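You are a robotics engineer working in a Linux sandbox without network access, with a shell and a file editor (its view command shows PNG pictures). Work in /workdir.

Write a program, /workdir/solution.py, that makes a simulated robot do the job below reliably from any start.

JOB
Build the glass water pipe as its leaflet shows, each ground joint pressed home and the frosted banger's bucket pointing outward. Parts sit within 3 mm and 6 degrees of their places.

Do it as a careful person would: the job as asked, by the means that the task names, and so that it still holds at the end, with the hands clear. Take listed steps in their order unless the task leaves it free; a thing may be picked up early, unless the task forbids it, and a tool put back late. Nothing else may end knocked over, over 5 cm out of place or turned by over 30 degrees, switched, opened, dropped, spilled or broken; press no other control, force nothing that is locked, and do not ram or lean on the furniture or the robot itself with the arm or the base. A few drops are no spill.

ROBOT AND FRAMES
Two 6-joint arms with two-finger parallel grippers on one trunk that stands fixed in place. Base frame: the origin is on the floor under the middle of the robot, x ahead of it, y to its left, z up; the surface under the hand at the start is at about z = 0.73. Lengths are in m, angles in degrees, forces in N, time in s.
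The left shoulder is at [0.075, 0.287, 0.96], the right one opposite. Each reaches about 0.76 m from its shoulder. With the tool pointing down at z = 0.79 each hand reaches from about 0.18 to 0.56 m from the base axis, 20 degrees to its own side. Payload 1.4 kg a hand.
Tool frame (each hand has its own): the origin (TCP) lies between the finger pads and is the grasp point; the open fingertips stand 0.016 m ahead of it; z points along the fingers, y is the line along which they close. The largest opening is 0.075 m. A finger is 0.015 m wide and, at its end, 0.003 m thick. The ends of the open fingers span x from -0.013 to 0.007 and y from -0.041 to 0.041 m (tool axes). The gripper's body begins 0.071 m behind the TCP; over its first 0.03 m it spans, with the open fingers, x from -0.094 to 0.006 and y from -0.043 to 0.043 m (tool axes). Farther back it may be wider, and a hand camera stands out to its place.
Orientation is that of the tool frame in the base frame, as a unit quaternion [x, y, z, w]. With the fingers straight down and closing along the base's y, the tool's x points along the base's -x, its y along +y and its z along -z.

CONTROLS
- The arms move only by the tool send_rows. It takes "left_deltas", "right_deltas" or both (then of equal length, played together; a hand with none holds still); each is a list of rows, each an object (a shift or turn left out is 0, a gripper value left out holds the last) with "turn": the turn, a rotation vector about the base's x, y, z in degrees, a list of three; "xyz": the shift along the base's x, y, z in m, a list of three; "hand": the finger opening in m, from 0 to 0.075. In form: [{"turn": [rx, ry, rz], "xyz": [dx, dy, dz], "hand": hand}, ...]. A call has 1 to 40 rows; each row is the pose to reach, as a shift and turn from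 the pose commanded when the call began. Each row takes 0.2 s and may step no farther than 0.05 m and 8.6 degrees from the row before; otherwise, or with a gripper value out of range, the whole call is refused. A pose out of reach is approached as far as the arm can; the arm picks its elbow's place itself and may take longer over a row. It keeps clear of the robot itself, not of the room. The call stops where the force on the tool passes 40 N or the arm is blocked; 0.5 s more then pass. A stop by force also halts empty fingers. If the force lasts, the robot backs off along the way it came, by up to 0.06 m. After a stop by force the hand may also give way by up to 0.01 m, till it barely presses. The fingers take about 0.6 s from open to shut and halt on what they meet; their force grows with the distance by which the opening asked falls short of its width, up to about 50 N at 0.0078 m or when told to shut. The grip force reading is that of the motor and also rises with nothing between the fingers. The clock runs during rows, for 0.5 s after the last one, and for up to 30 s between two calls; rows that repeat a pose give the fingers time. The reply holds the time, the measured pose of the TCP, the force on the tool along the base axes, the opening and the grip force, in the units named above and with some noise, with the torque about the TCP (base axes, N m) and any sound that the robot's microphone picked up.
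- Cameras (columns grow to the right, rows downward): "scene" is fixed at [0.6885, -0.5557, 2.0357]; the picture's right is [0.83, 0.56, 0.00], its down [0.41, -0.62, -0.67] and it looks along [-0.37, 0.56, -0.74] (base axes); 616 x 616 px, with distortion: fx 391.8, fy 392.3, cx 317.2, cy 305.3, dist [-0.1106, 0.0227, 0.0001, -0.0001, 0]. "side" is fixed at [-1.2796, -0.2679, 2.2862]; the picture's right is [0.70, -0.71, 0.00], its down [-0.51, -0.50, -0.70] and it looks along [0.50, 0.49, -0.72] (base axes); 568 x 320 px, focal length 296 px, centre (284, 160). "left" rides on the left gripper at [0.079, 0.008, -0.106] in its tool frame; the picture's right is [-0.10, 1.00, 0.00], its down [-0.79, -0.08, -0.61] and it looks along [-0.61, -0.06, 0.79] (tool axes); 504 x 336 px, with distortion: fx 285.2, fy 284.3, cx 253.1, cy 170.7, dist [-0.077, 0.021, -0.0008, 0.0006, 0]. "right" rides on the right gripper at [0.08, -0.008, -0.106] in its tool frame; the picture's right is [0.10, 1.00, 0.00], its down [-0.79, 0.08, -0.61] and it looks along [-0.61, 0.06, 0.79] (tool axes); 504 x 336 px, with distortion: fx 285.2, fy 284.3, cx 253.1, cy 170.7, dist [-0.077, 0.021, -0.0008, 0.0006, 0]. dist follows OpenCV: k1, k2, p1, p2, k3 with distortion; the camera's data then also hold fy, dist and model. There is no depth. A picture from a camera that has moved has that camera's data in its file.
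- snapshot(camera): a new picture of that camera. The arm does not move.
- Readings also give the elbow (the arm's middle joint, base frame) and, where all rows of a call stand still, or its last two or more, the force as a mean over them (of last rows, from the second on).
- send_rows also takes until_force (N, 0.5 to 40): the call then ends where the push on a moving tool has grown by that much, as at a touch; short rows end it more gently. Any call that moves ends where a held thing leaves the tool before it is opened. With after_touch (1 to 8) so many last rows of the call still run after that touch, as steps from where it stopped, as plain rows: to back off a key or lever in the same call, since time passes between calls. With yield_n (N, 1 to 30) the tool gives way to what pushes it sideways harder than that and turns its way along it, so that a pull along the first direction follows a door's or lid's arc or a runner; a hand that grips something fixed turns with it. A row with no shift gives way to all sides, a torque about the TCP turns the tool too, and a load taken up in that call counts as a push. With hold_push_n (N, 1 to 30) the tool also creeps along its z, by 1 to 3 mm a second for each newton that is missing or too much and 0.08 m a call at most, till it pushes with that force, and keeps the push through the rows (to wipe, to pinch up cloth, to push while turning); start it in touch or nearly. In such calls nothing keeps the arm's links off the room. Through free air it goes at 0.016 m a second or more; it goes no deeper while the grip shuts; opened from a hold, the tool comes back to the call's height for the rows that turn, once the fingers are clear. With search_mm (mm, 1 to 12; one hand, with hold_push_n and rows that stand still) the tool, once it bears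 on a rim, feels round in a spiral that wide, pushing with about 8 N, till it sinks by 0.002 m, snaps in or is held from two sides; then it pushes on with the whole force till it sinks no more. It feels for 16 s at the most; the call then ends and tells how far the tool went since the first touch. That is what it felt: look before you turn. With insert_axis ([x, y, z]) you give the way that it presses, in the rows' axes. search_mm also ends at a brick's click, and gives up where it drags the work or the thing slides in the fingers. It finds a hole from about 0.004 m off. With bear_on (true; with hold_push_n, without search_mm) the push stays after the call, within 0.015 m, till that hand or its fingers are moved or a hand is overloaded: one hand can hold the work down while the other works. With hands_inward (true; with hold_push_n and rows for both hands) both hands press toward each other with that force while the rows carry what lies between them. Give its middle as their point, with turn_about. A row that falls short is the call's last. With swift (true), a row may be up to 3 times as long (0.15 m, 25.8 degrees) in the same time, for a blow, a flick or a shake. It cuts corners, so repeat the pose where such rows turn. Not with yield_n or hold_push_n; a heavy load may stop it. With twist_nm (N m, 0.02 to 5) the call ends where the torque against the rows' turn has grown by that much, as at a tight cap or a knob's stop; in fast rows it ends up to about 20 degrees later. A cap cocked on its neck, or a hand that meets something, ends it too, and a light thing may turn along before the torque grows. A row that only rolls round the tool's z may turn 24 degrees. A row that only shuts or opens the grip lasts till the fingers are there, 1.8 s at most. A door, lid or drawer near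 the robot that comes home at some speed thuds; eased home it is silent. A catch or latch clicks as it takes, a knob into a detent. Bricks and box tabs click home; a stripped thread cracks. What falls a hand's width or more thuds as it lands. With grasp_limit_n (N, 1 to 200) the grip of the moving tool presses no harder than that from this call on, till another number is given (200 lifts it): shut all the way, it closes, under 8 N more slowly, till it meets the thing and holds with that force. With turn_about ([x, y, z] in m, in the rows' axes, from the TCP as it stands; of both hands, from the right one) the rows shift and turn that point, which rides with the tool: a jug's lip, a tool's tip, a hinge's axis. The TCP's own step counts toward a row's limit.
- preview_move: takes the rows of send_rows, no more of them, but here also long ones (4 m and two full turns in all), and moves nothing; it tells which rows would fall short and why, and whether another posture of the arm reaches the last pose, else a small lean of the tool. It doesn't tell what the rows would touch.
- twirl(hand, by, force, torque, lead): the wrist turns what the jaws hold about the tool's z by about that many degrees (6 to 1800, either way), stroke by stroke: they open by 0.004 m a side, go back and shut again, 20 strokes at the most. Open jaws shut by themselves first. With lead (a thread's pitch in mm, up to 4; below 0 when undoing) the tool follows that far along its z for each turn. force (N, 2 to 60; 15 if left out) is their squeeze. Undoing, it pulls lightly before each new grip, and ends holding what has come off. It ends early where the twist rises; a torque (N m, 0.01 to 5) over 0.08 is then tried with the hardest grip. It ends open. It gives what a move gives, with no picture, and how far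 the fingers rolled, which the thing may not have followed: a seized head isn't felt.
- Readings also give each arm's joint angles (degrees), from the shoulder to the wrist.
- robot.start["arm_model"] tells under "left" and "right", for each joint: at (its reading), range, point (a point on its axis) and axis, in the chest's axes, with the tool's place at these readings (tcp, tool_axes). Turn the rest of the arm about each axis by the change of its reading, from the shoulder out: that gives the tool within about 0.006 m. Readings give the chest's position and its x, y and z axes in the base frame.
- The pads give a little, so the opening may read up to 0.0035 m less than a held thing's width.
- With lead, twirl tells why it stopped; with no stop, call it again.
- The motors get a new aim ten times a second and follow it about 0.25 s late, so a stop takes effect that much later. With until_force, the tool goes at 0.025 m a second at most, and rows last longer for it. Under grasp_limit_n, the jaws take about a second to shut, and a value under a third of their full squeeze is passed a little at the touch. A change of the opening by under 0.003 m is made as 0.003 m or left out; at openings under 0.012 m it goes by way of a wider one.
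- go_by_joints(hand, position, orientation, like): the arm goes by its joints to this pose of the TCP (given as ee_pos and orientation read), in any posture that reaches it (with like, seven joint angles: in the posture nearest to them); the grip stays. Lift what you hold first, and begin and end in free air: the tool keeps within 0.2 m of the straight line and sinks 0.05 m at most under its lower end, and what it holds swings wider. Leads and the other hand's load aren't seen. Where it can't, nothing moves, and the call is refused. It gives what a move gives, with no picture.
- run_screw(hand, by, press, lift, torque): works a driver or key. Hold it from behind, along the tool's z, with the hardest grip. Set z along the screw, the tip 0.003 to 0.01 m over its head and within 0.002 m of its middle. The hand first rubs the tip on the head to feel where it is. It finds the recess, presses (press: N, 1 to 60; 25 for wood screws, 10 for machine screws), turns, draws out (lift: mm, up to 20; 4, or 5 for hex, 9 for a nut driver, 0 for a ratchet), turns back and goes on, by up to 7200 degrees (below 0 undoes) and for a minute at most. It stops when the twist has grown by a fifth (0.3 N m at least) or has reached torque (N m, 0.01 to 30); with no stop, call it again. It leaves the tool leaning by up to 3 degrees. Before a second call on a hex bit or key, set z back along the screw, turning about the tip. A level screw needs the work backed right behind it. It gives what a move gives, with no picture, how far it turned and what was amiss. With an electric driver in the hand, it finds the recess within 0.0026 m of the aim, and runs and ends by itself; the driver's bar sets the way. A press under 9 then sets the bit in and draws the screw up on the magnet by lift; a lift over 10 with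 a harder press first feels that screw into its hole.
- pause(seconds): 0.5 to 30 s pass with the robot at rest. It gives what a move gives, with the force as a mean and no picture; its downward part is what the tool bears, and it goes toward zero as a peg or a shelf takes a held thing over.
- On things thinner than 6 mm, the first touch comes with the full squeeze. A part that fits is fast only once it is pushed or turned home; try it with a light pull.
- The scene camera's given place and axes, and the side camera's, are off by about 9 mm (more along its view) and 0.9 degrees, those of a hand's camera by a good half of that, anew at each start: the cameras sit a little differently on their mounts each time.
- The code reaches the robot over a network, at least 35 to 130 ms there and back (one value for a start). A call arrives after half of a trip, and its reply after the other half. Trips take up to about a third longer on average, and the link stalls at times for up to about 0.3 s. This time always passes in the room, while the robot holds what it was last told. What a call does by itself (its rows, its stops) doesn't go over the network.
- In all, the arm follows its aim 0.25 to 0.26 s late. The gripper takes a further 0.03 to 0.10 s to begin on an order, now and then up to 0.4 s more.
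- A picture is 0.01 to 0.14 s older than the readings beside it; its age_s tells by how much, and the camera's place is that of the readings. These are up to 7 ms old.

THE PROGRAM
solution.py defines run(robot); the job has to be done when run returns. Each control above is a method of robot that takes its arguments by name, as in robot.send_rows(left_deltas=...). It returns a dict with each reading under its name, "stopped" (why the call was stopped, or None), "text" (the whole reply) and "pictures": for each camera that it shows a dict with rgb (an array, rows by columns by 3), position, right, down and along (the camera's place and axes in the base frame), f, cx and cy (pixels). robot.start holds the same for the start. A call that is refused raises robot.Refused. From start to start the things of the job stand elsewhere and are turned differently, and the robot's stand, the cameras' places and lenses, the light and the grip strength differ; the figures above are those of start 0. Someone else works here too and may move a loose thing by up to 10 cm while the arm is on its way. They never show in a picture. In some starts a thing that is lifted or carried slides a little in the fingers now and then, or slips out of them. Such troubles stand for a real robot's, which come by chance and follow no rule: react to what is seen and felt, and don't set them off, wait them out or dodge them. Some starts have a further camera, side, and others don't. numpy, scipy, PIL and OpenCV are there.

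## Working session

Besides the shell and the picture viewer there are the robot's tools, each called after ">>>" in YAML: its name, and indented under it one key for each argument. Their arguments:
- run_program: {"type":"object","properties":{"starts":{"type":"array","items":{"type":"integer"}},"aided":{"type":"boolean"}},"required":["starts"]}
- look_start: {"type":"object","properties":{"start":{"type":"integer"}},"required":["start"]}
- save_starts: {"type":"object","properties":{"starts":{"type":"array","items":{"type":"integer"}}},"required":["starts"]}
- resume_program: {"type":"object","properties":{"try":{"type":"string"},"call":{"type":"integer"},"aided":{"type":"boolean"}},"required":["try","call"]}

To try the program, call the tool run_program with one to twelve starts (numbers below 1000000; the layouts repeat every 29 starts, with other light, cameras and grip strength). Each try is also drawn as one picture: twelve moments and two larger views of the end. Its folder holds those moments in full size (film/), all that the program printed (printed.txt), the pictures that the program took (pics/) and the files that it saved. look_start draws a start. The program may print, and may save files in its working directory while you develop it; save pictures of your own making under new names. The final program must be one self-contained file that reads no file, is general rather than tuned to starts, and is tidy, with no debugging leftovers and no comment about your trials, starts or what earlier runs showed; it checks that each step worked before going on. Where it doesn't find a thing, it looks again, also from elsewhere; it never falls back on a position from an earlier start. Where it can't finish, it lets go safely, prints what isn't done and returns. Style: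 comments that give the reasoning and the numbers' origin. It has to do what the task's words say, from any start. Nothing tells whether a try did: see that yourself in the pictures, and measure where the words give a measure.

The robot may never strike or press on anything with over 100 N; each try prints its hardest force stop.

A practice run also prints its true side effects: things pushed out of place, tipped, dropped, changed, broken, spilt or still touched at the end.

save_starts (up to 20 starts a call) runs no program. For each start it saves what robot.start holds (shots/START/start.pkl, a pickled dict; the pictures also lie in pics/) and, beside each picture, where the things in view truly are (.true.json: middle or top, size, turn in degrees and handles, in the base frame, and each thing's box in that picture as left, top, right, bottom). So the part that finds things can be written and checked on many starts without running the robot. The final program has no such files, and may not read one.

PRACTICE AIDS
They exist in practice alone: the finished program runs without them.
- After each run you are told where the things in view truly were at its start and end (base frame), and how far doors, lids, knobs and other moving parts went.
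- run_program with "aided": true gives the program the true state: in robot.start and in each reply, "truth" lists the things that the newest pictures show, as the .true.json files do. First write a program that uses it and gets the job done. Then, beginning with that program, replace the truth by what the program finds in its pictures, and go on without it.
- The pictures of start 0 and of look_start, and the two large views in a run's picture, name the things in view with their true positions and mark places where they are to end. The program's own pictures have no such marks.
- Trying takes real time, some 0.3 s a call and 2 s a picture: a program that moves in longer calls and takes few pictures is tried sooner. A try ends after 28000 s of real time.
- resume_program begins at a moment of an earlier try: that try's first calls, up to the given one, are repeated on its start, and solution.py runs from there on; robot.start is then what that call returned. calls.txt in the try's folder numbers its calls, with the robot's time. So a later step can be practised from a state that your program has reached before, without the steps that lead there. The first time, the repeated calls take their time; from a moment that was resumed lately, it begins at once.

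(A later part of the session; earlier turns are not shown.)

```bash
cd /workdir && cat src/65_eyes.py src/70_task.py
```

```text
# ----------------------------------------------------------------------------- finding things

# Spreads for World.loosen: mm along and degrees about x, y and z.
STANDING = np.array([1, 1, 0, 0, 0, 0.4])      # per mm by which a rack or the base may have slid
LYING = np.array([1, 1, 0.6, 1.5, 1.5, 2])     # the same for a loose part, which may lean on something
SLIPPING = np.array([1, 0.1, 1, 0.2, 1.5, 0.2])  # the same between the pads, in the tool's axes
IN_SOCKET = np.array([0.3, 0.3, 1, 0.8, 0.8, 1.5])


class Window:
    """What a view shows around a place, on a square grid of rays, for judging one body's poses there."""

    def __init__(self, world, view, body, centre):
        camera = view.arm.camera
        self.body, self.eye = body, camera[:3, 3]
        self.weight = length(centre - self.eye) ** -2
        grid = np.transpose(combinations(*[np.linspace(-1.5, 1.5, 40) * body.radius] * 2))
        self.rays = unit(centre - self.eye + grid @ swing(UP, unit(centre - self.eye))[:, :2].T)
        pixels = view.project(camera, self.eye + self.rays)
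        self.depth = np.where(view.inside(pixels) & (self.rays @ camera[:3, 2] > 0.5), np.inf, 0)
        if body.solids is RACK:
            self.depth[sample(view.clutter, (pixels[None] - 0.5) / 2)[0] > 0.5] = 0
        for owner, solid, pose in world.screens(view.arm):
            if owner is not body:
                hit = first_hit([solid], pose, self.eye, self.rays)
                # In front of something with the same look, the body would not show either.
                self.depth = np.minimum(self.depth, np.where(np.isfinite(hit) & (solid.look in body.looks), 0, hit))
        self.chance = sum(view.chance(look, pixels[None])[0] for look in body.looks) * (self.depth > 0)

    def overlap(self, pose):
        """Area that both the pose and the picture give to the body, and area that either does."""
        hit = first_hit(self.body.solids, pose, self.eye, self.rays)
        shows = hit < self.depth
        both, unseen = self.chance[shows].sum(), np.isfinite(hit).sum() - shows.sum()
        return self.weight * np.array([both, shows.sum() + self.chance.sum() - both + 0.05 * unseen + 1])


def likeness(windows, pose):
    both, either = sum(window.overlap(pose) for window in windows)
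    return both / either


class Eyes:
    """Keeps the world's poses true to the hand cameras' pictures."""

    def __init__(self, world, hands):
        self.world, self.hands = world, hands

    def look(self, *arms):
        views = [self.hands.picture(arm) for arm in arms]
        self.update(views)
        return views

    def update(self, views):
        world = self.world
        bodies = [body for body in world.bodies.values() if not body.lost and body.solids is not LEAFLET]
        for body in bodies:
            if body.parent is None or isinstance(body.parent, Arm):
                self.doubt(body, 0.2 if body.parent is None else 0.6)
        world.fit(views, bodies)

    def doubt(self, body, by):
        """Allow for the body's having moved by some mm, in the ways that its support lets it."""
        if isinstance(body.parent, Arm):
            self.world.loosen(body, by * SLIPPING, body.parent.pose)
        elif body.parent is not None:
            self.world.loosen(body, by * IN_SOCKET, body.pose)
        else:
            self.world.loosen(body, by * (LYING if body.name in SEATS else STANDING))

    def confirm(self, body, views):
        """Whether the views show the body where it is thought to be, after following a small move of it."""
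        world = self.world
        for by in (4, 12):
            before, saved = world.agreement(views, body), world.save()
            if before > 0.7:
                break
            self.doubt(body, by)
            self.update(views)
            if world.agreement(views, body) < before + 0.1:
                world.restore(saved)
        return world.agreement(views, body) > 0.45

    def revise(self, older):
        """Give older views the benefit of what has been learnt about the arms' lasting errors since."""
        for view in older:
            view.arm.restore(np.r_[self.world.arms[view.arm.side].errors[:18], view.arm.errors[18:]], 0)

    def windows(self, body, views, centre):
        return [Window(self.world, view, body, centre) for view in views]

    def blobs(self, body, view):
        """Rays to the largest patches of the body's look that nothing known accounts for."""
        camera, chance = view.arm.camera, view.chances[body.solids[0].look].copy()
        rows, columns = np.nonzero(chance > 0.1)
        rays = view.rays(camera, np.c_[columns, rows] * 2 + 0.5)
        for owner, solid, pose in self.world.screens(view.arm):
            if owner is not body and solid.look in body.looks:
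                hit = np.isfinite(first_hit([solid], pose, camera[:3, 3], rays))
                chance[rows[hit], columns[hit]] = 0
        patches = cv2.GaussianBlur(chance, (0, 0), 2) > 0.3
        _, _, stats, centres = cv2.connectedComponentsWithStats(patches.astype(np.uint8))
        rays = view.rays(camera, centres[1 + np.argsort(-stats[1:, cv2.CC_STAT_AREA])] * 2 + 0.5)
        x, y, _ = (camera[:3, 3] + rays * (TABLE_Z + body.middle[2] - camera[2, 3]) / np.minimum(rays[:, 2:], -0.01)).T
        return rays[(x > 0.12) & (x < 1) & (abs(y) < BENCH_HALF_WIDTH)][:3]

    def guesses(self, body, eye, ray):
        """Stacks of poses that put the body's middle on the ray: one for the table, one for a rack's top."""
        if body.name in SEATS:
            rests = np.r_[rest_poses(body), frame(-body.middle * (1, 1, 0))[None]]
            poses = (upright((0, 0, 0), np.arange(18) * 20 * DEG)[:, None] @ rests).reshape(-1, 4, 4)
        else:
            poses = upright((0, 0, 0), np.arange(-30, 31, 15) * DEG)  # these face the robot, more or less
        for level in (0, RACK_TOP) if body.name in SEATS else (0,):
            heights = carry(poses, body.middle)[:, 2]
            spots = eye + np.outer((TABLE_Z + level + heights - eye[2]) / min(ray[2], -0.01), ray)
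            spot = spots.mean(0)
            on_rack = any(clearance_from(RACK, rack.pose, spot[None])[0] < body.radius
                          for rack in self.world.racks.values() if not rack.lost)
            if on_rack or not level:
                yield spot, shifted(poses, spots - np.outer(heights, UP))

    def suits(self, body, spot):
        """The racks look alike, and are told apart by their side."""
        return all(side * spot[1] > 0.05 for side, rack in self.world.racks.items() if rack is body)

    @staticmethod
    def climb(body, windows, pose):
        """Slide and turn the pose on its support for as long as that makes it more like the pictures."""
        best, stride = likeness(windows, pose), 0.3
        while stride > 0.02:
            about = frame(carry(pose, body.middle))
            steps = np.r_[np.eye(3), -np.eye(3)] * stride
            tries = about @ upright(steps * (body.radius, body.radius, 0), steps[:, 2]) @ inverse(about) @ pose
            values = [likeness(windows, each) for each in tries]
            if max(values) > best + 0.002:
                best, pose = max(values), tries[np.argmax(values)]
            else:
                stride /= 2
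        return best, pose

    def find(self, body, views, least=0.55):
        """Search the views for the body, wherever it may rest. Tells whether a pose was at least this like them."""
        world, found, spots = self.world, [], []
        for view in views:
            for ray in self.blobs(body, view):
                for spot, poses in self.guesses(body, view.arm.camera[:3, 3], ray):
                    if self.suits(body, spot) and all(length(spot - other) > 0.25 * body.radius for other in spots):
                        spots.append(spot)
                        windows = self.windows(body, views, spot)
                        windows = sorted(windows, key=lambda window: -window.weight * window.chance.sum())[:3]
                        values = np.array([likeness(windows, pose) for pose in poses])
                        found += [(values[k], poses[k], windows) for k in np.argsort(-values)[:8]]
        found.sort(key=lambda guess: -guess[0])
        found = [self.climb(body, windows, pose) for value, pose, windows in found[:10] if value > 0.6 * found[0][0] > 0.07]
        found.sort(key=lambda guess: -guess[0])
        saved, results = world.save(), []
        for pose in [pose for _, pose in found[:5 if body.name in SEATS else 1]] + ([] if body.lost else [body.pose]):
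            world.put(body, None, pose, 5 * LYING if body.name in SEATS else 30 * STANDING)
            if body.solids is not LEAFLET:
                world.fit(views, [body])
            results.append((likeness(self.windows(body, views, body.centre), body.pose), world.save()))
            world.restore(saved)
        value, best = max(results, key=lambda result: result[0], default=(0, None))
        if value > least:
            world.restore(best)
            self.doubt(body, 1.5)
        return value > least

    def find_fixtures(self, views, older):
        """Find the base and the racks, or find them anew where they fit badly."""
        for body in (self.world.base, *self.world.racks.values()):
            # Until both cameras have seen the base, they disagree by centimetres, so each is taken alone.
            for chosen in [views + older] if older else [[view] for view in views]:
                if body.lost or older and self.world.agreement(views + older, body) < 0.6:
                    self.find(body, chosen)
                    self.update(views)
                    self.revise(older)

    def fill_racks(self, parts, views):
        """Put those of the parts in their holes in the racks that the views show there."""
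        world, saved = self.world, {part: (part.parent, part.local, part.missed) for part in parts}
        parts = [part for part in parts if not world.racks[SLOTS[part.name][0]].lost]
        for part in parts:
            rack = world.racks[SLOTS[part.name][0]]
            world.put(part, rack, rack.pose @ slot_pose(part.name), IN_SOCKET * (1, 1, 0.3, 1, 1, 1), rack.pose @ slot_pose(part.name))
        for part in [part for part in parts if likeness(self.windows(part, views, part.centre), part.pose) < 0.3]:
            part.parent, part.local, part.missed = saved[part]


def frozen(views):
    """The views with their cameras fixed where they stand now, for use after the arms have moved on."""
    for view in views:
        view.arm = copy.copy(view.arm)
    return views
# ----------------------------------------------------------------------------- the job

# Tool place (of the left hand), heading and pitch, from which the cameras together see the whole bench.
SURVEY = [((0.27, 0.18, 1.07), 0, 15), ((0.26, 0.42, 1.04), 0, 12), ((0.28, 0.28, 1.04), 0, -7),
          ((0.36, 0.20, 1.00), -17, 3), ((0.34, 0.44, 1.00), 10, -10), ((0.45, 0.30, 1.00), -25, -5),
          ((0.25, 0.13, 1.00), -15, -15), ((0.45, 0.42, 0.98), -40, 0)]
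GRIP_FORCE = 45  # N; holds against the 25 N that the tightest joint may need


class Setback(Exception):
    """A step did not come off. The part is then taken up anew from what the cameras show."""


class Builder:
    def __init__(self, robot):
        self.world = World()
        self.hands = Hands(robot, self.world)
        self.eyes = Eyes(self.world, self.hands)
        self.planner = Planner(self.world)
        self.arms = list(self.world.arms.values())
        self.parts = [self.world.bodies[name] for name in SEATS]
        self.home, self.push_needed = set(), dict.fromkeys(self.parts, 0)

    # ---- getting about

    def other(self, arm):
        return self.world.arms[-arm.side]

    def go(self, arm, pose, opening=None):
        """Take the tool to a pose by a clear way, with the other arm parked if it is in that way."""
        widest, other = max(arm.opening, opening or 0), self.other(arm)
        legs = self.planner.route(arm, pose, widest)
        if (legs is None or min(room.min() for _, room in legs) < 0.02) and not self.load(other) and self.park(other):
            legs = self.planner.route(arm, pose, widest)
        if legs is None:
            raise Setback("no clear way")
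        if not self.hands.follow(arm, legs, opening):
            raise Setback("the arm was stopped on its way")

    def park(self, arm):
        """Tells whether the arm had to move for it."""
        if length((arm.pose - PARK[arm.side])[:3, 3]) < 0.03:
            return False
        legs = self.planner.route(arm, PARK[arm.side], arm.opening)
        return legs is not None and self.hands.follow(arm, legs)

    def load(self, arm):
        return next((part for part in self.parts if part.parent is arm), None)

    def glide(self, arm, pose, **options):
        if not self.hands.glide(arm, pose, **options):
            raise Setback("the arm was stopped: %s" % self.hands.reply["stopped"])

    def aim_at(self, arm, target, distance, **options):
        """Bring a free hand's camera to bear on the target. Tells whether there was a way to."""
        pose = self.planner.viewpoint(arm, target, distance, **options)
        legs = None if pose is None else self.planner.route(arm, pose, 0.075)
        return legs is not None and self.hands.follow(arm, legs, 0.075)

    # ---- finding the parts

    def survey(self, wanted):
        """Look over the bench from one place after another until all that is wanted has been found."""
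        world, eyes, older = self.world, self.eyes, []
        free = [arm for arm in self.arms if not self.load(arm)]
        for count, ((x, y, z), yaw, pitch) in enumerate(SURVEY):
            for arm in free:
                legs = self.planner.route(arm, frame((x, y * arm.side, z), tool_axes(yaw * arm.side * DEG, pitch * DEG)), 0.075)
                if legs is not None:
                    self.hands.follow(arm, legs, 0.075)
            views = eyes.look(*free)
            eyes.revise(older)
            eyes.find_fixtures(views, older)
            if count >= 2:
                eyes.fill_racks([part for part in self.parts if part.lost and part not in self.home], views + older)
                for body in [body for body in wanted if body.lost and body not in self.home]:
                    eyes.find(body, views + older, least=0.7 - 0.03 * count)
            older += frozen(views)
            if not any(body.lost for body in wanted):
                return True
        return False

    def examine(self, body, target=None):
        """Look at a body closely from two sides. Tells whether it is there, or was found nearby."""
        older, sights, there = [], [], False
        for _ in range(2):
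            spot = body.centre if target is None else target
            for arm in sorted(self.arms, key=lambda arm: length(spot - SHOULDER[arm.side])):
                if not self.load(arm) and self.aim_at(arm, spot, 0.12 + 1.4 * body.radius, unlike=sights, ignore=[body]):
                    views = self.eyes.look(arm)
                    there = not body.lost and self.eyes.confirm(body, views)
                    if body.parent is None and body not in self.home and (not there or body.name in SEATS):
                        there = self.eyes.find(body, views + older) or there
                    sights.append(spot - arm.camera[:3, 3])
                    older += frozen(views)
                    break
        return there

    def locate(self, body):
        """Make sure of where a body is that stands free, or that was not at its place."""
        for _ in range(2):
            if body.known and not body.lost and body.parent is not None:
                return
            if body.known:
                self.world.put(body, None, body.pose, 0 * LYING)
                self.eyes.doubt(body, 2)
                if self.examine(body):
                    return
            body.missed = True
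            if not self.survey([body]):
                break
        raise Setback("%s not found" % body.name)

    def expect(self, part, views):
        """Check that the views show the part, which may have moved a little with its rack or by itself."""
        support = part if part.parent is None else self.world.base if self.world.in_socket(part) else part.parent
        if self.world.agreement(views, part) < 0.7 and not self.eyes.confirm(support, views):
            support.missed = True
        elif not self.eyes.confirm(part, views):
            part.missed = True
        if part.lost:
            raise Setback("it is not where it was")

    # ---- handling

    def take(self, part, move):
        """Close the fingers on the part, correcting the aim by the hand's own camera as it comes nearer."""
        arm, hands, world = move.arm, self.hands, self.world
        self.go(arm, backed_off(part.pose @ move.grip), move.width + SPARE)
        planned = part.centre
        self.expect(part, self.eyes.look(arm))
        if length(part.centre - planned) > 0.012:
            raise Setback("it is not where the grip was planned for")
        hands.settle(arm, backed_off(part.pose @ move.grip, BACK_OFF - 0.01), 2 * MM)
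        self.glide(arm, part.pose @ move.grip, stride=0.01)
        for _ in range(3):
            self.eyes.look(arm)
            if length(between(arm.pose, part.pose @ move.grip)[0]) < 1 * MM:
                break
            hands.settle(arm, part.pose @ move.grip, tries=2)
        hands.fingers(arm, 0, grasp_limit_n=GRIP_FORCE)
        # The pads give by up to 3.5 mm, and the glass is not quite the round shape that it is taken for.
        if not -6 * MM < arm.opening - move.width < 2.5 * MM:
            self.let_go(arm, move.width)
            part.missed = part not in self.home and not world.in_socket(part)
            raise Setback("the fingers did not close on it as planned")
        # The pads centre the part and square it to them; only its place and tilt along them remain as seen.
        shift, rotvec = between(frame(), inverse(arm.pose) @ part.pose @ move.grip)
        held = arm.pose @ frame(shift * (1, 0, 1), turn(rotvec * (0, 1, 0))) @ inverse(move.grip)
        world.put(part, arm, held, (1.5, 0.5, 1.5, 1.5, 3, 1.5), arm.pose)

    def let_go(self, arm, width):
        self.hands.fingers(arm, width + SPARE)
        self.hands.glide(arm, backed_off(arm.pose))

    def watch(self, part, arms):
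        """Look at the part in the hand, which may have slid between the fingers or out of them."""
        views = self.eyes.look(*arms)
        if not self.holds(part):
            raise Setback("it slipped out of the fingers")
        self.eyes.confirm(part, views)
        return views

    def holds(self, part):
        """The thinnest stretch of any part is 8 mm across."""
        return isinstance(part.parent, Arm) and part.parent.opening > 5 * MM

    def lower(self, part, goal, height):
        """Lower the part until it is this high over its goal. Tells whether it got there without meeting anything."""
        arm = part.parent
        for _ in range(4):
            left = (part.pose - goal)[2, 3] - height
            if left < 1.5 * MM:
                return True
            self.glide(arm, shifted(arm.pose, -left * UP), stride=0.005, still=3)
            if self.hands.force(arm)[2] > 4:
                break
        return False

    def set_down(self, part, goal):
        arm = part.parent
        self.go(arm, shifted(goal, 0.03 * UP) @ inverse(part.local))
        for height in (0.015, 0.006):
            self.watch(part, [arm])
            self.hands.settle(arm, shifted(goal, height * UP) @ inverse(part.local), 2 * MM)
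        self.lower(part, goal, -2 * MM)
        self.world.put(part, None, shifted(part.pose, (goal - part.pose)[2, 3] * UP), 2 * LYING)
        self.let_go(arm, arm.opening)

    # ---- making a joint

    def seat_for(self, part, goal):
        """The part's seat as now known; a round part keeps the spin of goal."""
        seat = self.world.seat(part)
        return frame(seat[:3, 3], goal[:3, :3]) if part.round else seat

    def enter(self, part, goal, cameras):
        """Line the part's foot up over the socket's mouth and lower it in. A foot that lands on the rim is lifted
        and tried again, offset by the miss that the cameras show, or else to each side in turn."""
        arm, depth, offset = part.parent, SEATS[part.name][2] * MM, np.zeros(3)

        def over(height):
            return shifted(self.seat_for(part, goal), offset + height * UP) @ inverse(part.local)

        for attempt in range(7):
            for height in (0.012, 0.005, 0.004) if attempt == 0 else (0.009, 0.004):
                self.eyes.confirm(self.world.base, self.watch(part, cameras))
                self.hands.settle(arm, over(depth + height), 0.6 * MM)
            self.lower(part, self.world.seat(part), max(depth - 0.009, 0))
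            self.watch(part, cameras)
            miss = (part.pose - self.world.seat(part))[:3, 3]
            if miss[2] < depth - 4 * MM:
                return
            self.eyes.doubt(self.world.base, 0.5)
            self.glide(arm, shifted(arm.pose, 0.008 * UP))
            side = 1.5 * MM * np.array([np.cos(attempt * 2.4), np.sin(attempt * 2.4), 0])
            offset = offset - 0.7 * miss * (1, 1, 0) if length(miss[:2]) > 1.2 * MM and attempt % 2 == 0 else side
        raise Setback("its foot did not find the socket")

    def press_home(self, part, goal, push):
        """Lower the part to its seat and press with growing force until the joint snaps home."""
        arm, hands, snaps = part.parent, self.hands, self.hands.snaps
        if (part.pose - self.world.seat(part))[2, 3] > 8 * MM:
            self.glide(arm, shifted(self.seat_for(part, goal), 5 * MM * UP) @ inverse(part.local), stride=0.005, still=3)
        if hands.force(arm)[2] < 4:
            self.lower(part, self.world.seat(part), -4 * MM)
        rest, resting, added = hands.aim[arm], hands.force(arm)[2], 0
        most = 6 if part.name in DROP_IN else min(push, 26)
        while hands.snaps == snaps and added + resting < most - 1:
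            before, added = added, min(added + 4, most - resting)
            if not hands.press(arm, rest, part.pose[:3, 3], [(before + added) / 2] + [added] * 4):
                raise Setback("the push was stopped: %s" % hands.reply["stopped"])
        hands.press(arm, rest, part.pose[:3, 3], np.linspace(added, 1 - resting, 4)[1:])
        return hands.snaps > snaps

    def present(self, part, goal):
        """Hold the part 25 mm over its socket and bring the other hand's camera to watch from the side.
        Gives the arms whose cameras see the joint."""
        arm, world = part.parent, self.world
        parent, _, depth = SEATS[part.name]
        height = (depth * MM + 0.025) * UP
        for _ in range(3):
            self.go(arm, shifted(self.seat_for(part, goal), height) @ inverse(part.local))
            if self.eyes.confirm(world.base, self.watch(part, [arm])):
                mouth = carry(world.seat(part), height - 0.02 * UP)
                watching = self.aim_at(self.other(arm), mouth, 0.19, unlike=[mouth - arm.camera[:3, 3], UP],
                                       ignore=[part, world.bodies[parent]],
                                       sweep=(0, -height, -height - BACK_OFF * arm.pose[:3, 2]))
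                return self.arms if watching else [arm]
            self.park(arm)
            self.locate(world.base)
        raise Setback("the base is not where it was")

    def join(self, part, move, in_socket):
        arm, world, snaps = move.arm, self.world, self.hands.snaps
        parent, cameras = world.bodies[SEATS[part.name][0]], [arm]
        if not in_socket:
            cameras = self.present(part, move.goal)
            self.enter(part, move.goal, cameras)
        self.press_home(part, move.goal, move.push)
        self.eyes.doubt(world.base, 0.7)
        self.watch(part, cameras)
        held, seat = part.pose, world.seat(part)
        world.put(part, parent, frame(seat[:3, 3], swing(held[:3, 2], seat[:3, 2]) @ held[:3, :3]), 1.5 * IN_SOCKET, seat)
        self.let_go(arm, move.width)
        self.eyes.doubt(world.base, 0.3)
        there = self.eyes.confirm(part, self.eyes.look(*cameras))
        if self.hands.snaps > snaps or part.name in DROP_IN and there and self.sits_right(part):
            self.home.add(part)
        else:
            part.missed, self.push_needed[part] = not there, 25
            raise Setback("it has not gone home")

    def sits_right(self, part):
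        seat = self.world.seat(part)
        return length((part.pose - seat)[:3, 3]) < 3 * MM and angle_between(part.pose[:3, 2], seat[:3, 2]) < 5 * DEG

    def recover(self, part):
        """Leave nothing in the hands and both arms parked."""
        arm = part.parent
        if isinstance(arm, Arm):
            if self.holds(part):
                self.hands.glide(arm, shifted(arm.pose, 0.03 * UP))
                self.park(self.other(arm))
                goal = self.planner.put_down(part)
                if goal is not None:
                    self.set_down(part, goal)
            else:
                part.parent = part.local = None
        for arm in self.arms:
            self.park(arm)

    def install(self, part):
        """One try at a part, by way of up to two stopovers on the table."""
        for _ in range(3):
            for body in (self.world.base, self.world.racks[SLOTS[part.name][0]]):
                if body.lost:
                    self.locate(body)
            self.locate(part)
            move = self.planner.next_move(part, self.push_needed[part] * self.world.in_socket(part))
            if move is None:
                raise Setback("no grip on it is within reach")
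            in_socket = self.world.in_socket(part)
            self.take(part, move)
            if not in_socket:
                self.glide(move.arm, shifted(move.arm.pose, LIFT * UP), stride=0.01)
                self.watch(part, [move.arm])
            if move.to_seat:
                self.join(part, move, in_socket)
                self.park(self.other(move.arm))
                return
            self.set_down(part, move.goal)

    def build(self):
        self.survey(list(self.world.bodies.values()))
        for step in STEPS:
            for _ in range(5):
                for part in [self.world.bodies[name] for name in step if self.world.bodies[name] not in self.home]:
                    try:
                        self.install(part)
                    except Setback as setback:
                        print("%s: %s" % (part.name, setback))
                        self.recover(part)
            if any(self.world.bodies[name] not in self.home for name in step):
                break
        for arm in self.arms:
            self.park(arm)


def run(robot):
    builder = Builder(robot)
    builder.build()
    left = [part.name for part in builder.parts if part not in builder.home]
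    print("Not done: " + ", ".join(left) if left else "The pipe is built.")
```

```bash
cd /workdir && for f in mk.sh devrec.py devtask.py devtruth.py devload.py labels.py loose1.py; do echo "=== $f"; cat $f; done; cat net/v0.log
```

```text
=== mk.sh
#!/bin/bash
# development build: library + recorder + a script
cat src/[0-9]*.py devrec.py devtruth.py "$@" > solution.py; python3 -c "import ast;ast.parse(open('solution.py').read())"
=== devrec.py
# ---- development recorder (not part of the final program)
import pickle,time,zlib
REC=[]
def snapshot_state(world):
    return dict(arms={s:dict(errors=a.errors.copy(),read=a.read.copy(),opening=a.opening) for s,a in world.arms.items()},
        bodies={n:(None if b.parent is None else b.parent.name,None if b.local is None else b.local.copy(),b.missed) for n,b in world.bodies.items()})
class Spy:
    def __init__(s,robot): s._r=robot;s.start=robot.start;s.Refused=robot.Refused;s.truth={};s.see(robot.start);s.n=0;s.world=None;s.hands=None;s.tag='';s.clock=0
    def see(s,r):
        if r.get('truth') is not None: s.last_truth=r['truth']
        for t in r.get('truth') or []:
            n=t['name']
            s.truth[n]=t
    def __getattr__(s,name):
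        f=getattr(s._r,name)
        def g(**k):
            before=None if s.world is None else snapshot_state(s.world)
            r=f(**k);s.see(r);s.n+=1;s.clock=r.get('clock',s.clock)
            e=dict(n=s.n,call=name,args=k,tag=s.tag,before=before,r={a:b for a,b in r.items() if a not in('pictures',)})
            if r.get('pictures'): e['pics']={c:{a:(b if a!='rgb' else cv2.imencode('.png',b)[1].tobytes()) for a,b in p.items()} for c,p in r['pictures'].items()}
            if s.hands is not None: e['aim']={a.name:np.array(p) for a,p in s.hands.aim.items()}
            REC.append(e);return r
        return g
    def save(s):
        st={a:b for a,b in s.start.items() if a!='pictures'}
        pics={c:{a:(b if a!='rgb' else cv2.imencode('.png',b)[1].tobytes()) for a,b in p.items()} for c,p in s.start.get('pictures',{}).items() if c in('left','right')}
        pickle.dump(dict(start=st,pics=pics,rec=REC,end=None if s.world is None else snapshot_state(s.world)),open('rec.pkl','wb'))
def brief(r):
    keys=('stops so','clock','left_','right_','chest','head','left ','right ')
    return ' | '.join(l for l in r['text'].split('\n') if not l.startswith(keys))
=== devtask.py
# ---- tracing (development only)
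import traceback
LOG=[];CUR={'part':None,'robot':None}
def log(*a): r=CUR['robot'];LOG.append('%4d %6.1f '%(r.n,r.clock)+' '.join(str(x) for x in a))
def mm(v): return '['+' '.join('%.1f'%(x*1e3) for x in v)+']'
def nm(x): return getattr(x,'name',None)
def traced(cls,name,after=None,before=None):
    f=getattr(cls,name)
    def g(s,*a,**k):
        if before: before(s,*a,**k)
        t=time.process_time();r=f(s,*a,**k)
        if after:
            try: after(s,r,time.process_time()-t,*a,**k)
            except Exception: log(traceback.format_exc())
        return r
    setattr(cls,name,g)
def t_pic(s,r,dt,arm):
    for t in getattr(CUR['robot'],'last_truth',[]): CUR['truth'].append(t)
def t_look(s,views,dt,*arms):
    w=s.world;p=CUR['part'];out='look %s %.1fs'%('+'.join(a.name[0] for a in arms),dt);T=CUR['truth'][::-1]
    if p is not None and not p.lost and not w.base.lost:
        par=w.bodies[SEATS[p.name][0]];t=truth_of(p,T);out+=' ag %.2f'%w.agreement(views,p)
        ref=par if isinstance(p.parent,Arm) and length((p.pose-w.seat(p))[:2,3])<.02 or p.parent is par else p.parent if isinstance(p.parent,Body) else None
        if t:
            e=truth_misfit(p,t,p.pose);tr=ref and truth_of(ref,T)
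            if tr: e[:3]-=truth_misfit(ref,tr,ref.pose)[:3]
            out+=' err%s%s tilt true %s est %.1f'%('/'+ref.name if tr else '',mm(e),t['tilt'],angle_between(p.pose[:3,2],UP)/DEG)
        if ref is par: out+=' left %s pag %.2f'%(mm((p.pose-w.seat(p))[:3,3]),w.agreement(views,par))
        if isinstance(p.parent,Arm): out+=' inhand %s'%mm(carry(p.local,p.middle))
    log('   ',out)
def t_install(s,p): CUR['part']=p;CUR['robot'].tag=p.name;log('=====',p.name,'on',nm(p.parent))
def t_move(s,m,dt,p,push=0):
    if m is None: return log('  plan none %.1fs'%dt)
    T=p.pose@m.grip;G=m.goal@m.grip;f=lambda T:'yaw %d pitch %d'%(heading(-T[:3,0]+T[:3,2])/DEG,angle_between(T[:3,2],-UP)/DEG*np.sign(-T[2,0]))
    log('  plan %.1fs'%dt,m.arm.name,'seat' if m.to_seat else 'table %s'%mm(m.goal[:3,3]),'merit %.2f'%m.merit,'grip',mm(m.grip[:3,3]),'w %.0f'%(m.width*1e3),'pick',f(T),'put',f(G))
def t_play(s,r,dt,arm,aims,opening=None,**k):
    b=brief(s.reply)
    if b or arm.name+'_mean force' in s.reply and len(aims)<14: log('      play',arm.name[0],len(aims),'F',np.round(s.force(arm),1),'op %.1f'%(arm.opening*1e3),b[:160])
def t_find(s,r,dt,b,*a,**k):
    t=r and truth_of(b,CUR['truth'][::-1]);log('  find',b.name,r,'%.1fs'%dt,mm(truth_misfit(b,t,b.pose)) if t else '')
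traced(Hands,'picture',t_pic);traced(Eyes,'look',t_look,lambda s,*a:CUR.update(truth=[]));traced(Builder,'install',None,t_install);traced(Planner,'next_move',t_move);traced(Hands,'play',t_play);traced(Eyes,'find',t_find)
traced(Eyes,'confirm',lambda s,r,dt,b,v:(not r or dt>.15) and log('    confirm',b.name,r,'%.2f'%s.world.agreement(v,b)))
for _n in('survey','examine','take','set_down','enter','press_home','let_go','recover','aim_at','park'):
    traced(Builder,_n,(lambda n:lambda s,r,dt,*a,**k:n in('aim_at','examine','survey','press_home') and (r is False or n=='press_home') and log('  ->',n,r))(_n),(lambda n:lambda s,*a,**k:n not in('aim_at','park') and log('  '+n,nm(a[0]) or ''))(_n))
_print=print
def print(*a): log('PRINT',*a);_print('%d'%CUR['robot'].n,*a)
def run(robot):
    robot=CUR['robot']=Spy(robot);t0=time.time()
    try:
        b=Builder(robot);robot.world=b.world;robot.hands=b.hands
        if 'dev_setup' in globals(): dev_setup(b,robot)
        b.build();left=[p.name for p in b.parts if p not in b.home]
        print('left',left,'clock %d'%robot.clock,'cpu %d'%time.process_time(),'real %d'%(time.time()-t0),'pics',sum(e['call']=='snapshot' for e in REC))
    except Exception: print(traceback.format_exc()[-700:])
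    finally: robot.save();open('log.txt','w').write('\n'.join(LOG)+'\n')
=== devtruth.py
# ---- truth as a measurement (development only)
TRUE_NAME={'base':'pipe base','left rack':'first bamboo rack','right rack':'second bamboo rack','first diffuser':'honeycomb diffuser','second diffuser':'honeycomb diffuser','leaflet':'pipe leaflet'}
TRUE_MIDDLE={'base':(0,0,.0425),'left rack':(0,0,.0145),'right rack':(0,0,.0145),'frosted banger':(0,-.0245,.0275)}
def true_middle(b): return np.array(TRUE_MIDDLE.get(b.name,b.middle))
def truth_of(b,truth):
    ts=[t for t in truth or [] if t['name']==TRUE_NAME.get(b.name,b.name)]
    if ts and 'diffuser' in b.name:
        t=min(ts,key=lambda t:np.linalg.norm(t['centre']-b.centre));return t if np.linalg.norm(t['centre']-b.centre)<.12 else None
    return ts[0] if ts else None
def truth_misfit(b,t,pose):
    m=np.array(t['centre'])-carry(pose,true_middle(b))
    if t['tilt']<=1 and abs(sum(t['foot_top_z'])/2-t['centre'][2])<.0008: m[2]=(m[2]+sum(t['foot_top_z'])-2*carry(pose,true_middle(b))[2])/3
    if not b.round and t['tilt']<20: m=np.r_[m,wrapped((t['yaw']+90)*DEG-heading(-pose[:3,1])-np.pi/2)*.06]
    if t['tilt']>4: m=np.r_[m,(t['tilt']*DEG-angle_between(pose[:3,2],UP))*.05]
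    return m
def truth_update(w,bodies,truth,sigma=.45*MM,gate=None):
    for b in bodies:
        t=truth_of(b,truth) if b.known else None
        if t is None: continue
        pose=b.pose;m=truth_misfit(b,t,pose)
        J=np.array([(truth_misfit(b,t,pose@nudge(-e))-truth_misfit(b,t,pose@nudge(e)))/(2*e.max()) for e in np.diag([1e-3]*3+[.005]*3)]).T
        Hm=J@np.linalg.inv(adjoint(pose))@b.sensitivity(w.size)
        S=Hm@w.covariance@Hm.T+np.eye(len(m))*sigma**2;K=w.covariance@Hm.T@np.linalg.inv(S);d=K@m
        w.covariance=w.covariance-K@S@K.T
        for n in w.nodes: n.restore(n.save(),d[n.states])
=== devload.py
import pickle,sys,glob,os,subprocess,time
_src=''.join(open(f).read() for f in sorted(glob.glob('/workdir/src/[0-9]*.py')))
open('/tmp/lib_%d.py'%os.getpid(),'w').write(_src)
exec(compile(_src,'/tmp/lib_%d.py'%os.getpid(),'exec'))
for _f in('devtruth.py','devrec.py'): exec(compile(open('/workdir/'+_f).read(),_f,'exec'))
from mont import mont
def load(run):
    p=glob.glob('/workdir/runs/%03d_*/rec.pkl'%run)[0] if isinstance(run,int) else run if run.endswith('.pkl') else '/workdir/runs/%s/rec.pkl'%run
    return pickle.load(open(p,'rb'))
def pic(e):
    c,p=next(iter(e['pics'].items()));p=dict(p);p['rgb']=cv2.imdecode(np.frombuffer(p['rgb'],np.uint8),1);return c,p
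def restore(w,st):
    for s,a in w.arms.items():
        d=st['arms'][s];a.errors=d['errors'].copy();a.opening=d['opening'];a.set_read(d['read'])
    nodes={n.name:n for n in w.nodes}
    for b in w.bodies.values(): b.parent=b.local=None;b.missed=False
    for n,(p,l,*m) in st['bodies'].items():
        if n in w.bodies: b=w.bodies[n];b.parent=None if p is None else nodes[p];b.local=l;b.missed=bool(m and m[0])
PALETTE=np.array([(0,0,0),(200,200,200),(40,140,200),(90,60,60),(255,255,120),(0,0,255),(255,60,0),(0,160,0),(160,200,0),(200,0,130),(0,120,255),(0,255,255),(180,100,255),(120,120,120),(200,255,255)]+[(255,255,255)]*241,'u1')
def overlay(w,v,bodies=None,S=3,crop=None,spacing=3,flip=True,seg=False):
    im=cv2.resize(v.rgb[...,::-1],None,fx=S,fy=S,interpolation=cv2.INTER_CUBIC)
    im=np.clip(im.astype('f')*200/np.percentile(im,90),0,255).astype('u1')
    if seg: im=cv2.resize((np.moveaxis(v.chances,0,2)@PALETTE[:15]).astype('u1'),im.shape[1::-1])
    P,u,n,l,o=w.outlines(v,bodies or [b for b in w.bodies.values() if not b.lost],spacing)
    if len(u):
        ok=v.edges(u,n,l,2)[1]>0
        for x,k in zip((u+.5)*S-.5,ok): cv2.circle(im,(int(x[0]*16),int(x[1]*16)),10,(0,255,255) if k else (255,0,255),-1,cv2.LINE_AA,4)
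    if crop is not None:
        c,r=crop;c=np.clip((np.array(c)*S).astype(int),r*S,np.array(im.shape[1::-1])-r*S);im=im[c[1]-r*S:c[1]+r*S,c[0]-r*S:c[0]+r*S]
    return np.ascontiguousarray(im[::-1,::-1]) if flip else im
def shots(R): return [e for e in R['rec'] if e['call']=='snapshot']
class Bare(View):
    def __init__(s,arm,picture):
        global segment
        k=segment;segment=lambda rgb:None
        try: super().__init__(arm,picture)
        finally: segment=k
def view_of(w,e,cls=None):
    c,p=pic(e);return (cls or View)(w.arms[1 if c=='left' else -1],p)
def grid_rays(v,step=1):
    y,x=np.mgrid[0:336:step,0:504:step];return v.rays(v.arm.camera,np.c_[x.ravel(),y.ravel()].astype(float)),x.shape
=== labels.py
from devload import *
def disk(r): return cv2.getStructuringElement(cv2.MORPH_ELLIPSE,(2*r+1,2*r+1))
def render(w,v,unsure=(),spheres=()):
    """label picture; 255 = do not learn"""
    rays,shape=grid_rays(v);eye=v.arm.camera[:3,3];depth=np.full(len(rays),np.inf);lab=np.zeros(len(rays),'u1');ign=np.zeros(shape,bool)
    own=np.zeros(len(rays),bool)
    for b in w.known_bodies():
        for s in b.solids:
            t=first_hit([s],b.pose,eye,rays);m=t<depth;depth[m]=t[m];lab[m]=s.look;own[m]=b.name in unsure
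    def band(m,r,ri=None):
        m=m.reshape(shape).astype('u1');return (cv2.dilate(m,disk(r))>0)&~(cv2.erode(m,disk(ri or r))>0)
    ign|=band(lab==PAPER,5)&np.isin(lab,(PAPER,OTHER)).reshape(shape)
    if not w.bodies['leaflet'].known: ign|=((lab==OTHER)&(rays[:,0]>0)&(eye[0]+rays[:,0]*(TABLE_Z-eye[2])/np.minimum(rays[:,2],-1e-6)>w.base.pose[0,3]+.1)).reshape(shape)
    ign|=cv2.dilate(own.reshape(shape).astype('u1'),disk(8))>0
    for c,r in spheres:
        d=np.array(c)-eye;ign|=((d@d-np.maximum(rays@d,0)**2<r*r)&(depth>length(d)-r)).reshape(shape)
    for groups,ro,ri in((w.arms[-v.arm.side].whole(),14,None),(v.arm.hand()[2:],8,45),(v.arm.hand()[:2],3,3)):
        t=np.min([first_hit(s,p,eye,rays) for s,p in groups],0);m=t<depth-.5*MM
        busy=cv2.dilate((lab!=OTHER).reshape(shape).astype('u1'),disk(2))>0
        if ri is None:
            f=np.min([first_hit(s,p,eye,rays) for s,p in groups[:2]],0)<depth-.5*MM
            ign|=((cv2.dilate((m&~f).reshape(shape).astype('u1'),disk(ro))>0)|band(f,5))&busy
        else: ign=ign&~(cv2.erode(m.reshape(shape).astype('u1'),disk(ri))>0)|band(m,ro,ri)&busy
        lab[m]=OTHER;depth[m]=t[m]
    lab=lab.reshape(shape);lab[ign]=255
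    return lab
def tint(rgb,lab):
    im=rgb[...,::-1].astype('f');im*=200/np.percentile(im,90);c=PALETTE[lab];e=(cv2.morphologyEx(lab,cv2.MORPH_GRADIENT,np.ones((2,2),'u1'))>0)
    o=np.where((lab==255)[...,None],im*.5+(100,0,100),np.where((lab>0)[...,None],im*.75+c*.25,im));o[e]=o[e]*.5+c[e]*.5
    return np.clip(o,0,255).astype('u1')[::-1,::-1]
def do(f):
    w=World();D=load(f);run=os.path.basename(f)[:-4];n=0
    for g in glob.glob('lab/%s_*'%run): os.remove(g)
    for k,e in enumerate(D):
        if e['good']<40 or e['good']<.72*e['tot'] or e['chi']>e.get('chimax',14): continue
        restore(w,e['state']);v=view_of(w,e,Bare);sp=[]
        for name in e['loose']:
            if w.bodies[name].known: continue
            ts=[t for j in sorted(range(len(D)),key=lambda j:abs(j-k)) for t in D[j]['truth'] if t['name']==TRUE_NAME.get(name,name) and('diff' not in name or t['centre'][2]<.75)]
            b=w.bodies[name];sp.append((ts[0]['centre'],length(b.skin-b.middle).max()+.004))
        lab=render(w,v,e.get('unsure',()),sp);n+=1
        cv2.imwrite('lab/%s_%03d.png'%(run,k),np.dstack([v.rgb,lab]))
    print(run,n,len(D),flush=True)
if __name__=='__main__':
    for f in sys.argv[1:]: do(f)
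=== loose1.py
from devload import *
ims=[]
for f in sys.argv[1:]:
    D=load(f);w=World();eyes=Eyes(w,None)
    for name in D[0]['loose']:
        b=w.bodies[name];tn=TRUE_NAME.get(name,name);groups=[]
        ts=[[t for t in e['truth'] if t['name']==tn] for e in D];last=None
        for k,e in enumerate(D):
            t=ts[k][0] if ts[k] else last or next(x[0] for x in ts if x);last=t
            if not groups or length(np.array(groups[-1][0]['centre'])-t['centre'])>.0018: groups.append((t,[]))
            groups[-1][1].append(k)
        for t,ks in groups:
            c=np.array(t['centre']);vs=[]
            for k in ks:
                e=D[k]
                if e['good']<60 or e['good']<.85*e['tot']: continue
                restore(w,e['state']);v=view_of(w,e,Bare);cam=v.arm.camera
                if v.inside(v.project(cam,c),30) and (c-cam[:3,3])@cam[:3,2]>.05:
                    r=unit(c-cam[:3,3])[None]
                    if all(first_hit([s],p,cam[:3,3],r)[0]>length(c-cam[:3,3]) for o,s,p in w.screens(v.arm) if o is not b): vs.append((length(c-cam[:3,3]),k))
            views=[]
            for _,k in sorted(vs)[:7]: restore(w,D[k]['state']);views+=frozen([view_of(w,D[k])])
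            if len(views)<2: print(f,name,'few views',ks);continue
            for a in w.arms.values(): a.set_read(PARK[a.side])
            w.covariance*=0;b.local=None;W=eyes.windows(b,views[:4],c)
            R=np.array([turn(UP*y)@turn(np.array([np.cos(d),np.sin(d),0])*t['tilt']*DEG) for y in np.arange(24)*15*DEG for d in ([0] if b.round else np.arange(8)*np.pi/4)])
            poses=frame(c-R@true_middle(b),R);vals=np.array([likeness(W,p) for p in poses]);res=[]
            for j in np.argsort(-vals)[:4]:
                w.put(b,None,poses[j],(.6,.6,.6,6,6,6));truth_update(w,[b],[t]);w.fit(views,[b]);res.append((likeness(W,b.pose),b.pose))
            val,pose=max(res,key=lambda r:r[0]);b.local=pose
            print(os.path.basename(f),name,len(ks),len(views),'like %.2f ag %.2f'%(val,w.agreement(views,b)),np.round(truth_misfit(b,t,pose)*1e3,1),'low %.1f'%((carry(pose,b.skin)[:,2].min()-TABLE_Z)*1e3),flush=True)
            for v in views[:2]: ims.append(cv2.resize(overlay(w,v,[b],S=4,crop=(v.project(v.arm.camera,c),int(min(150,b.radius*330/length(c-v.arm.camera[:3,3])))),spacing=4),(240,240),interpolation=cv2.INTER_AREA))
            for k in ks: D[k]['state']['bodies'][name]=(None,pose)
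    pickle.dump(D,open(f,'wb'))
mont(ims,8)
params 72615 pictures 543 46
0.02 481 loss 1.5815 688 341 896 128 225 651 443 681 258 830 363 558 337 175 409
0.12 2971 loss 0.6286 947 606 923 578 610 707 813 840 602 873 532 762 660 677 434
0.22 5332 loss 0.5119 927 693 931 560 688 779 871 239 432 893 652 855 771 777 590
0.32 7641 loss 0.4707 950 848 928 571 719 808 905 896 810 877 670 838 843 711 608
0.42 9841 loss 0.4406 948 822 928 574 703 802 865 893 780 890 676 870 839 635 619
0.52 12116 loss 0.4063 957 880 939 587 762 907 885 918 820 897 693 859 867 805 772
0.62 14474 loss 0.3807 968 876 945 691 791 807 858 918 872 893 670 897 872 770 786
0.72 16898 loss 0.3528 978 898 959 774 815 911 914 917 888 902 727 911 917 831 755
0.82 19160 loss 0.3229 974 917 966 741 816 937 902 936 904 918 768 922 916 825 844
```

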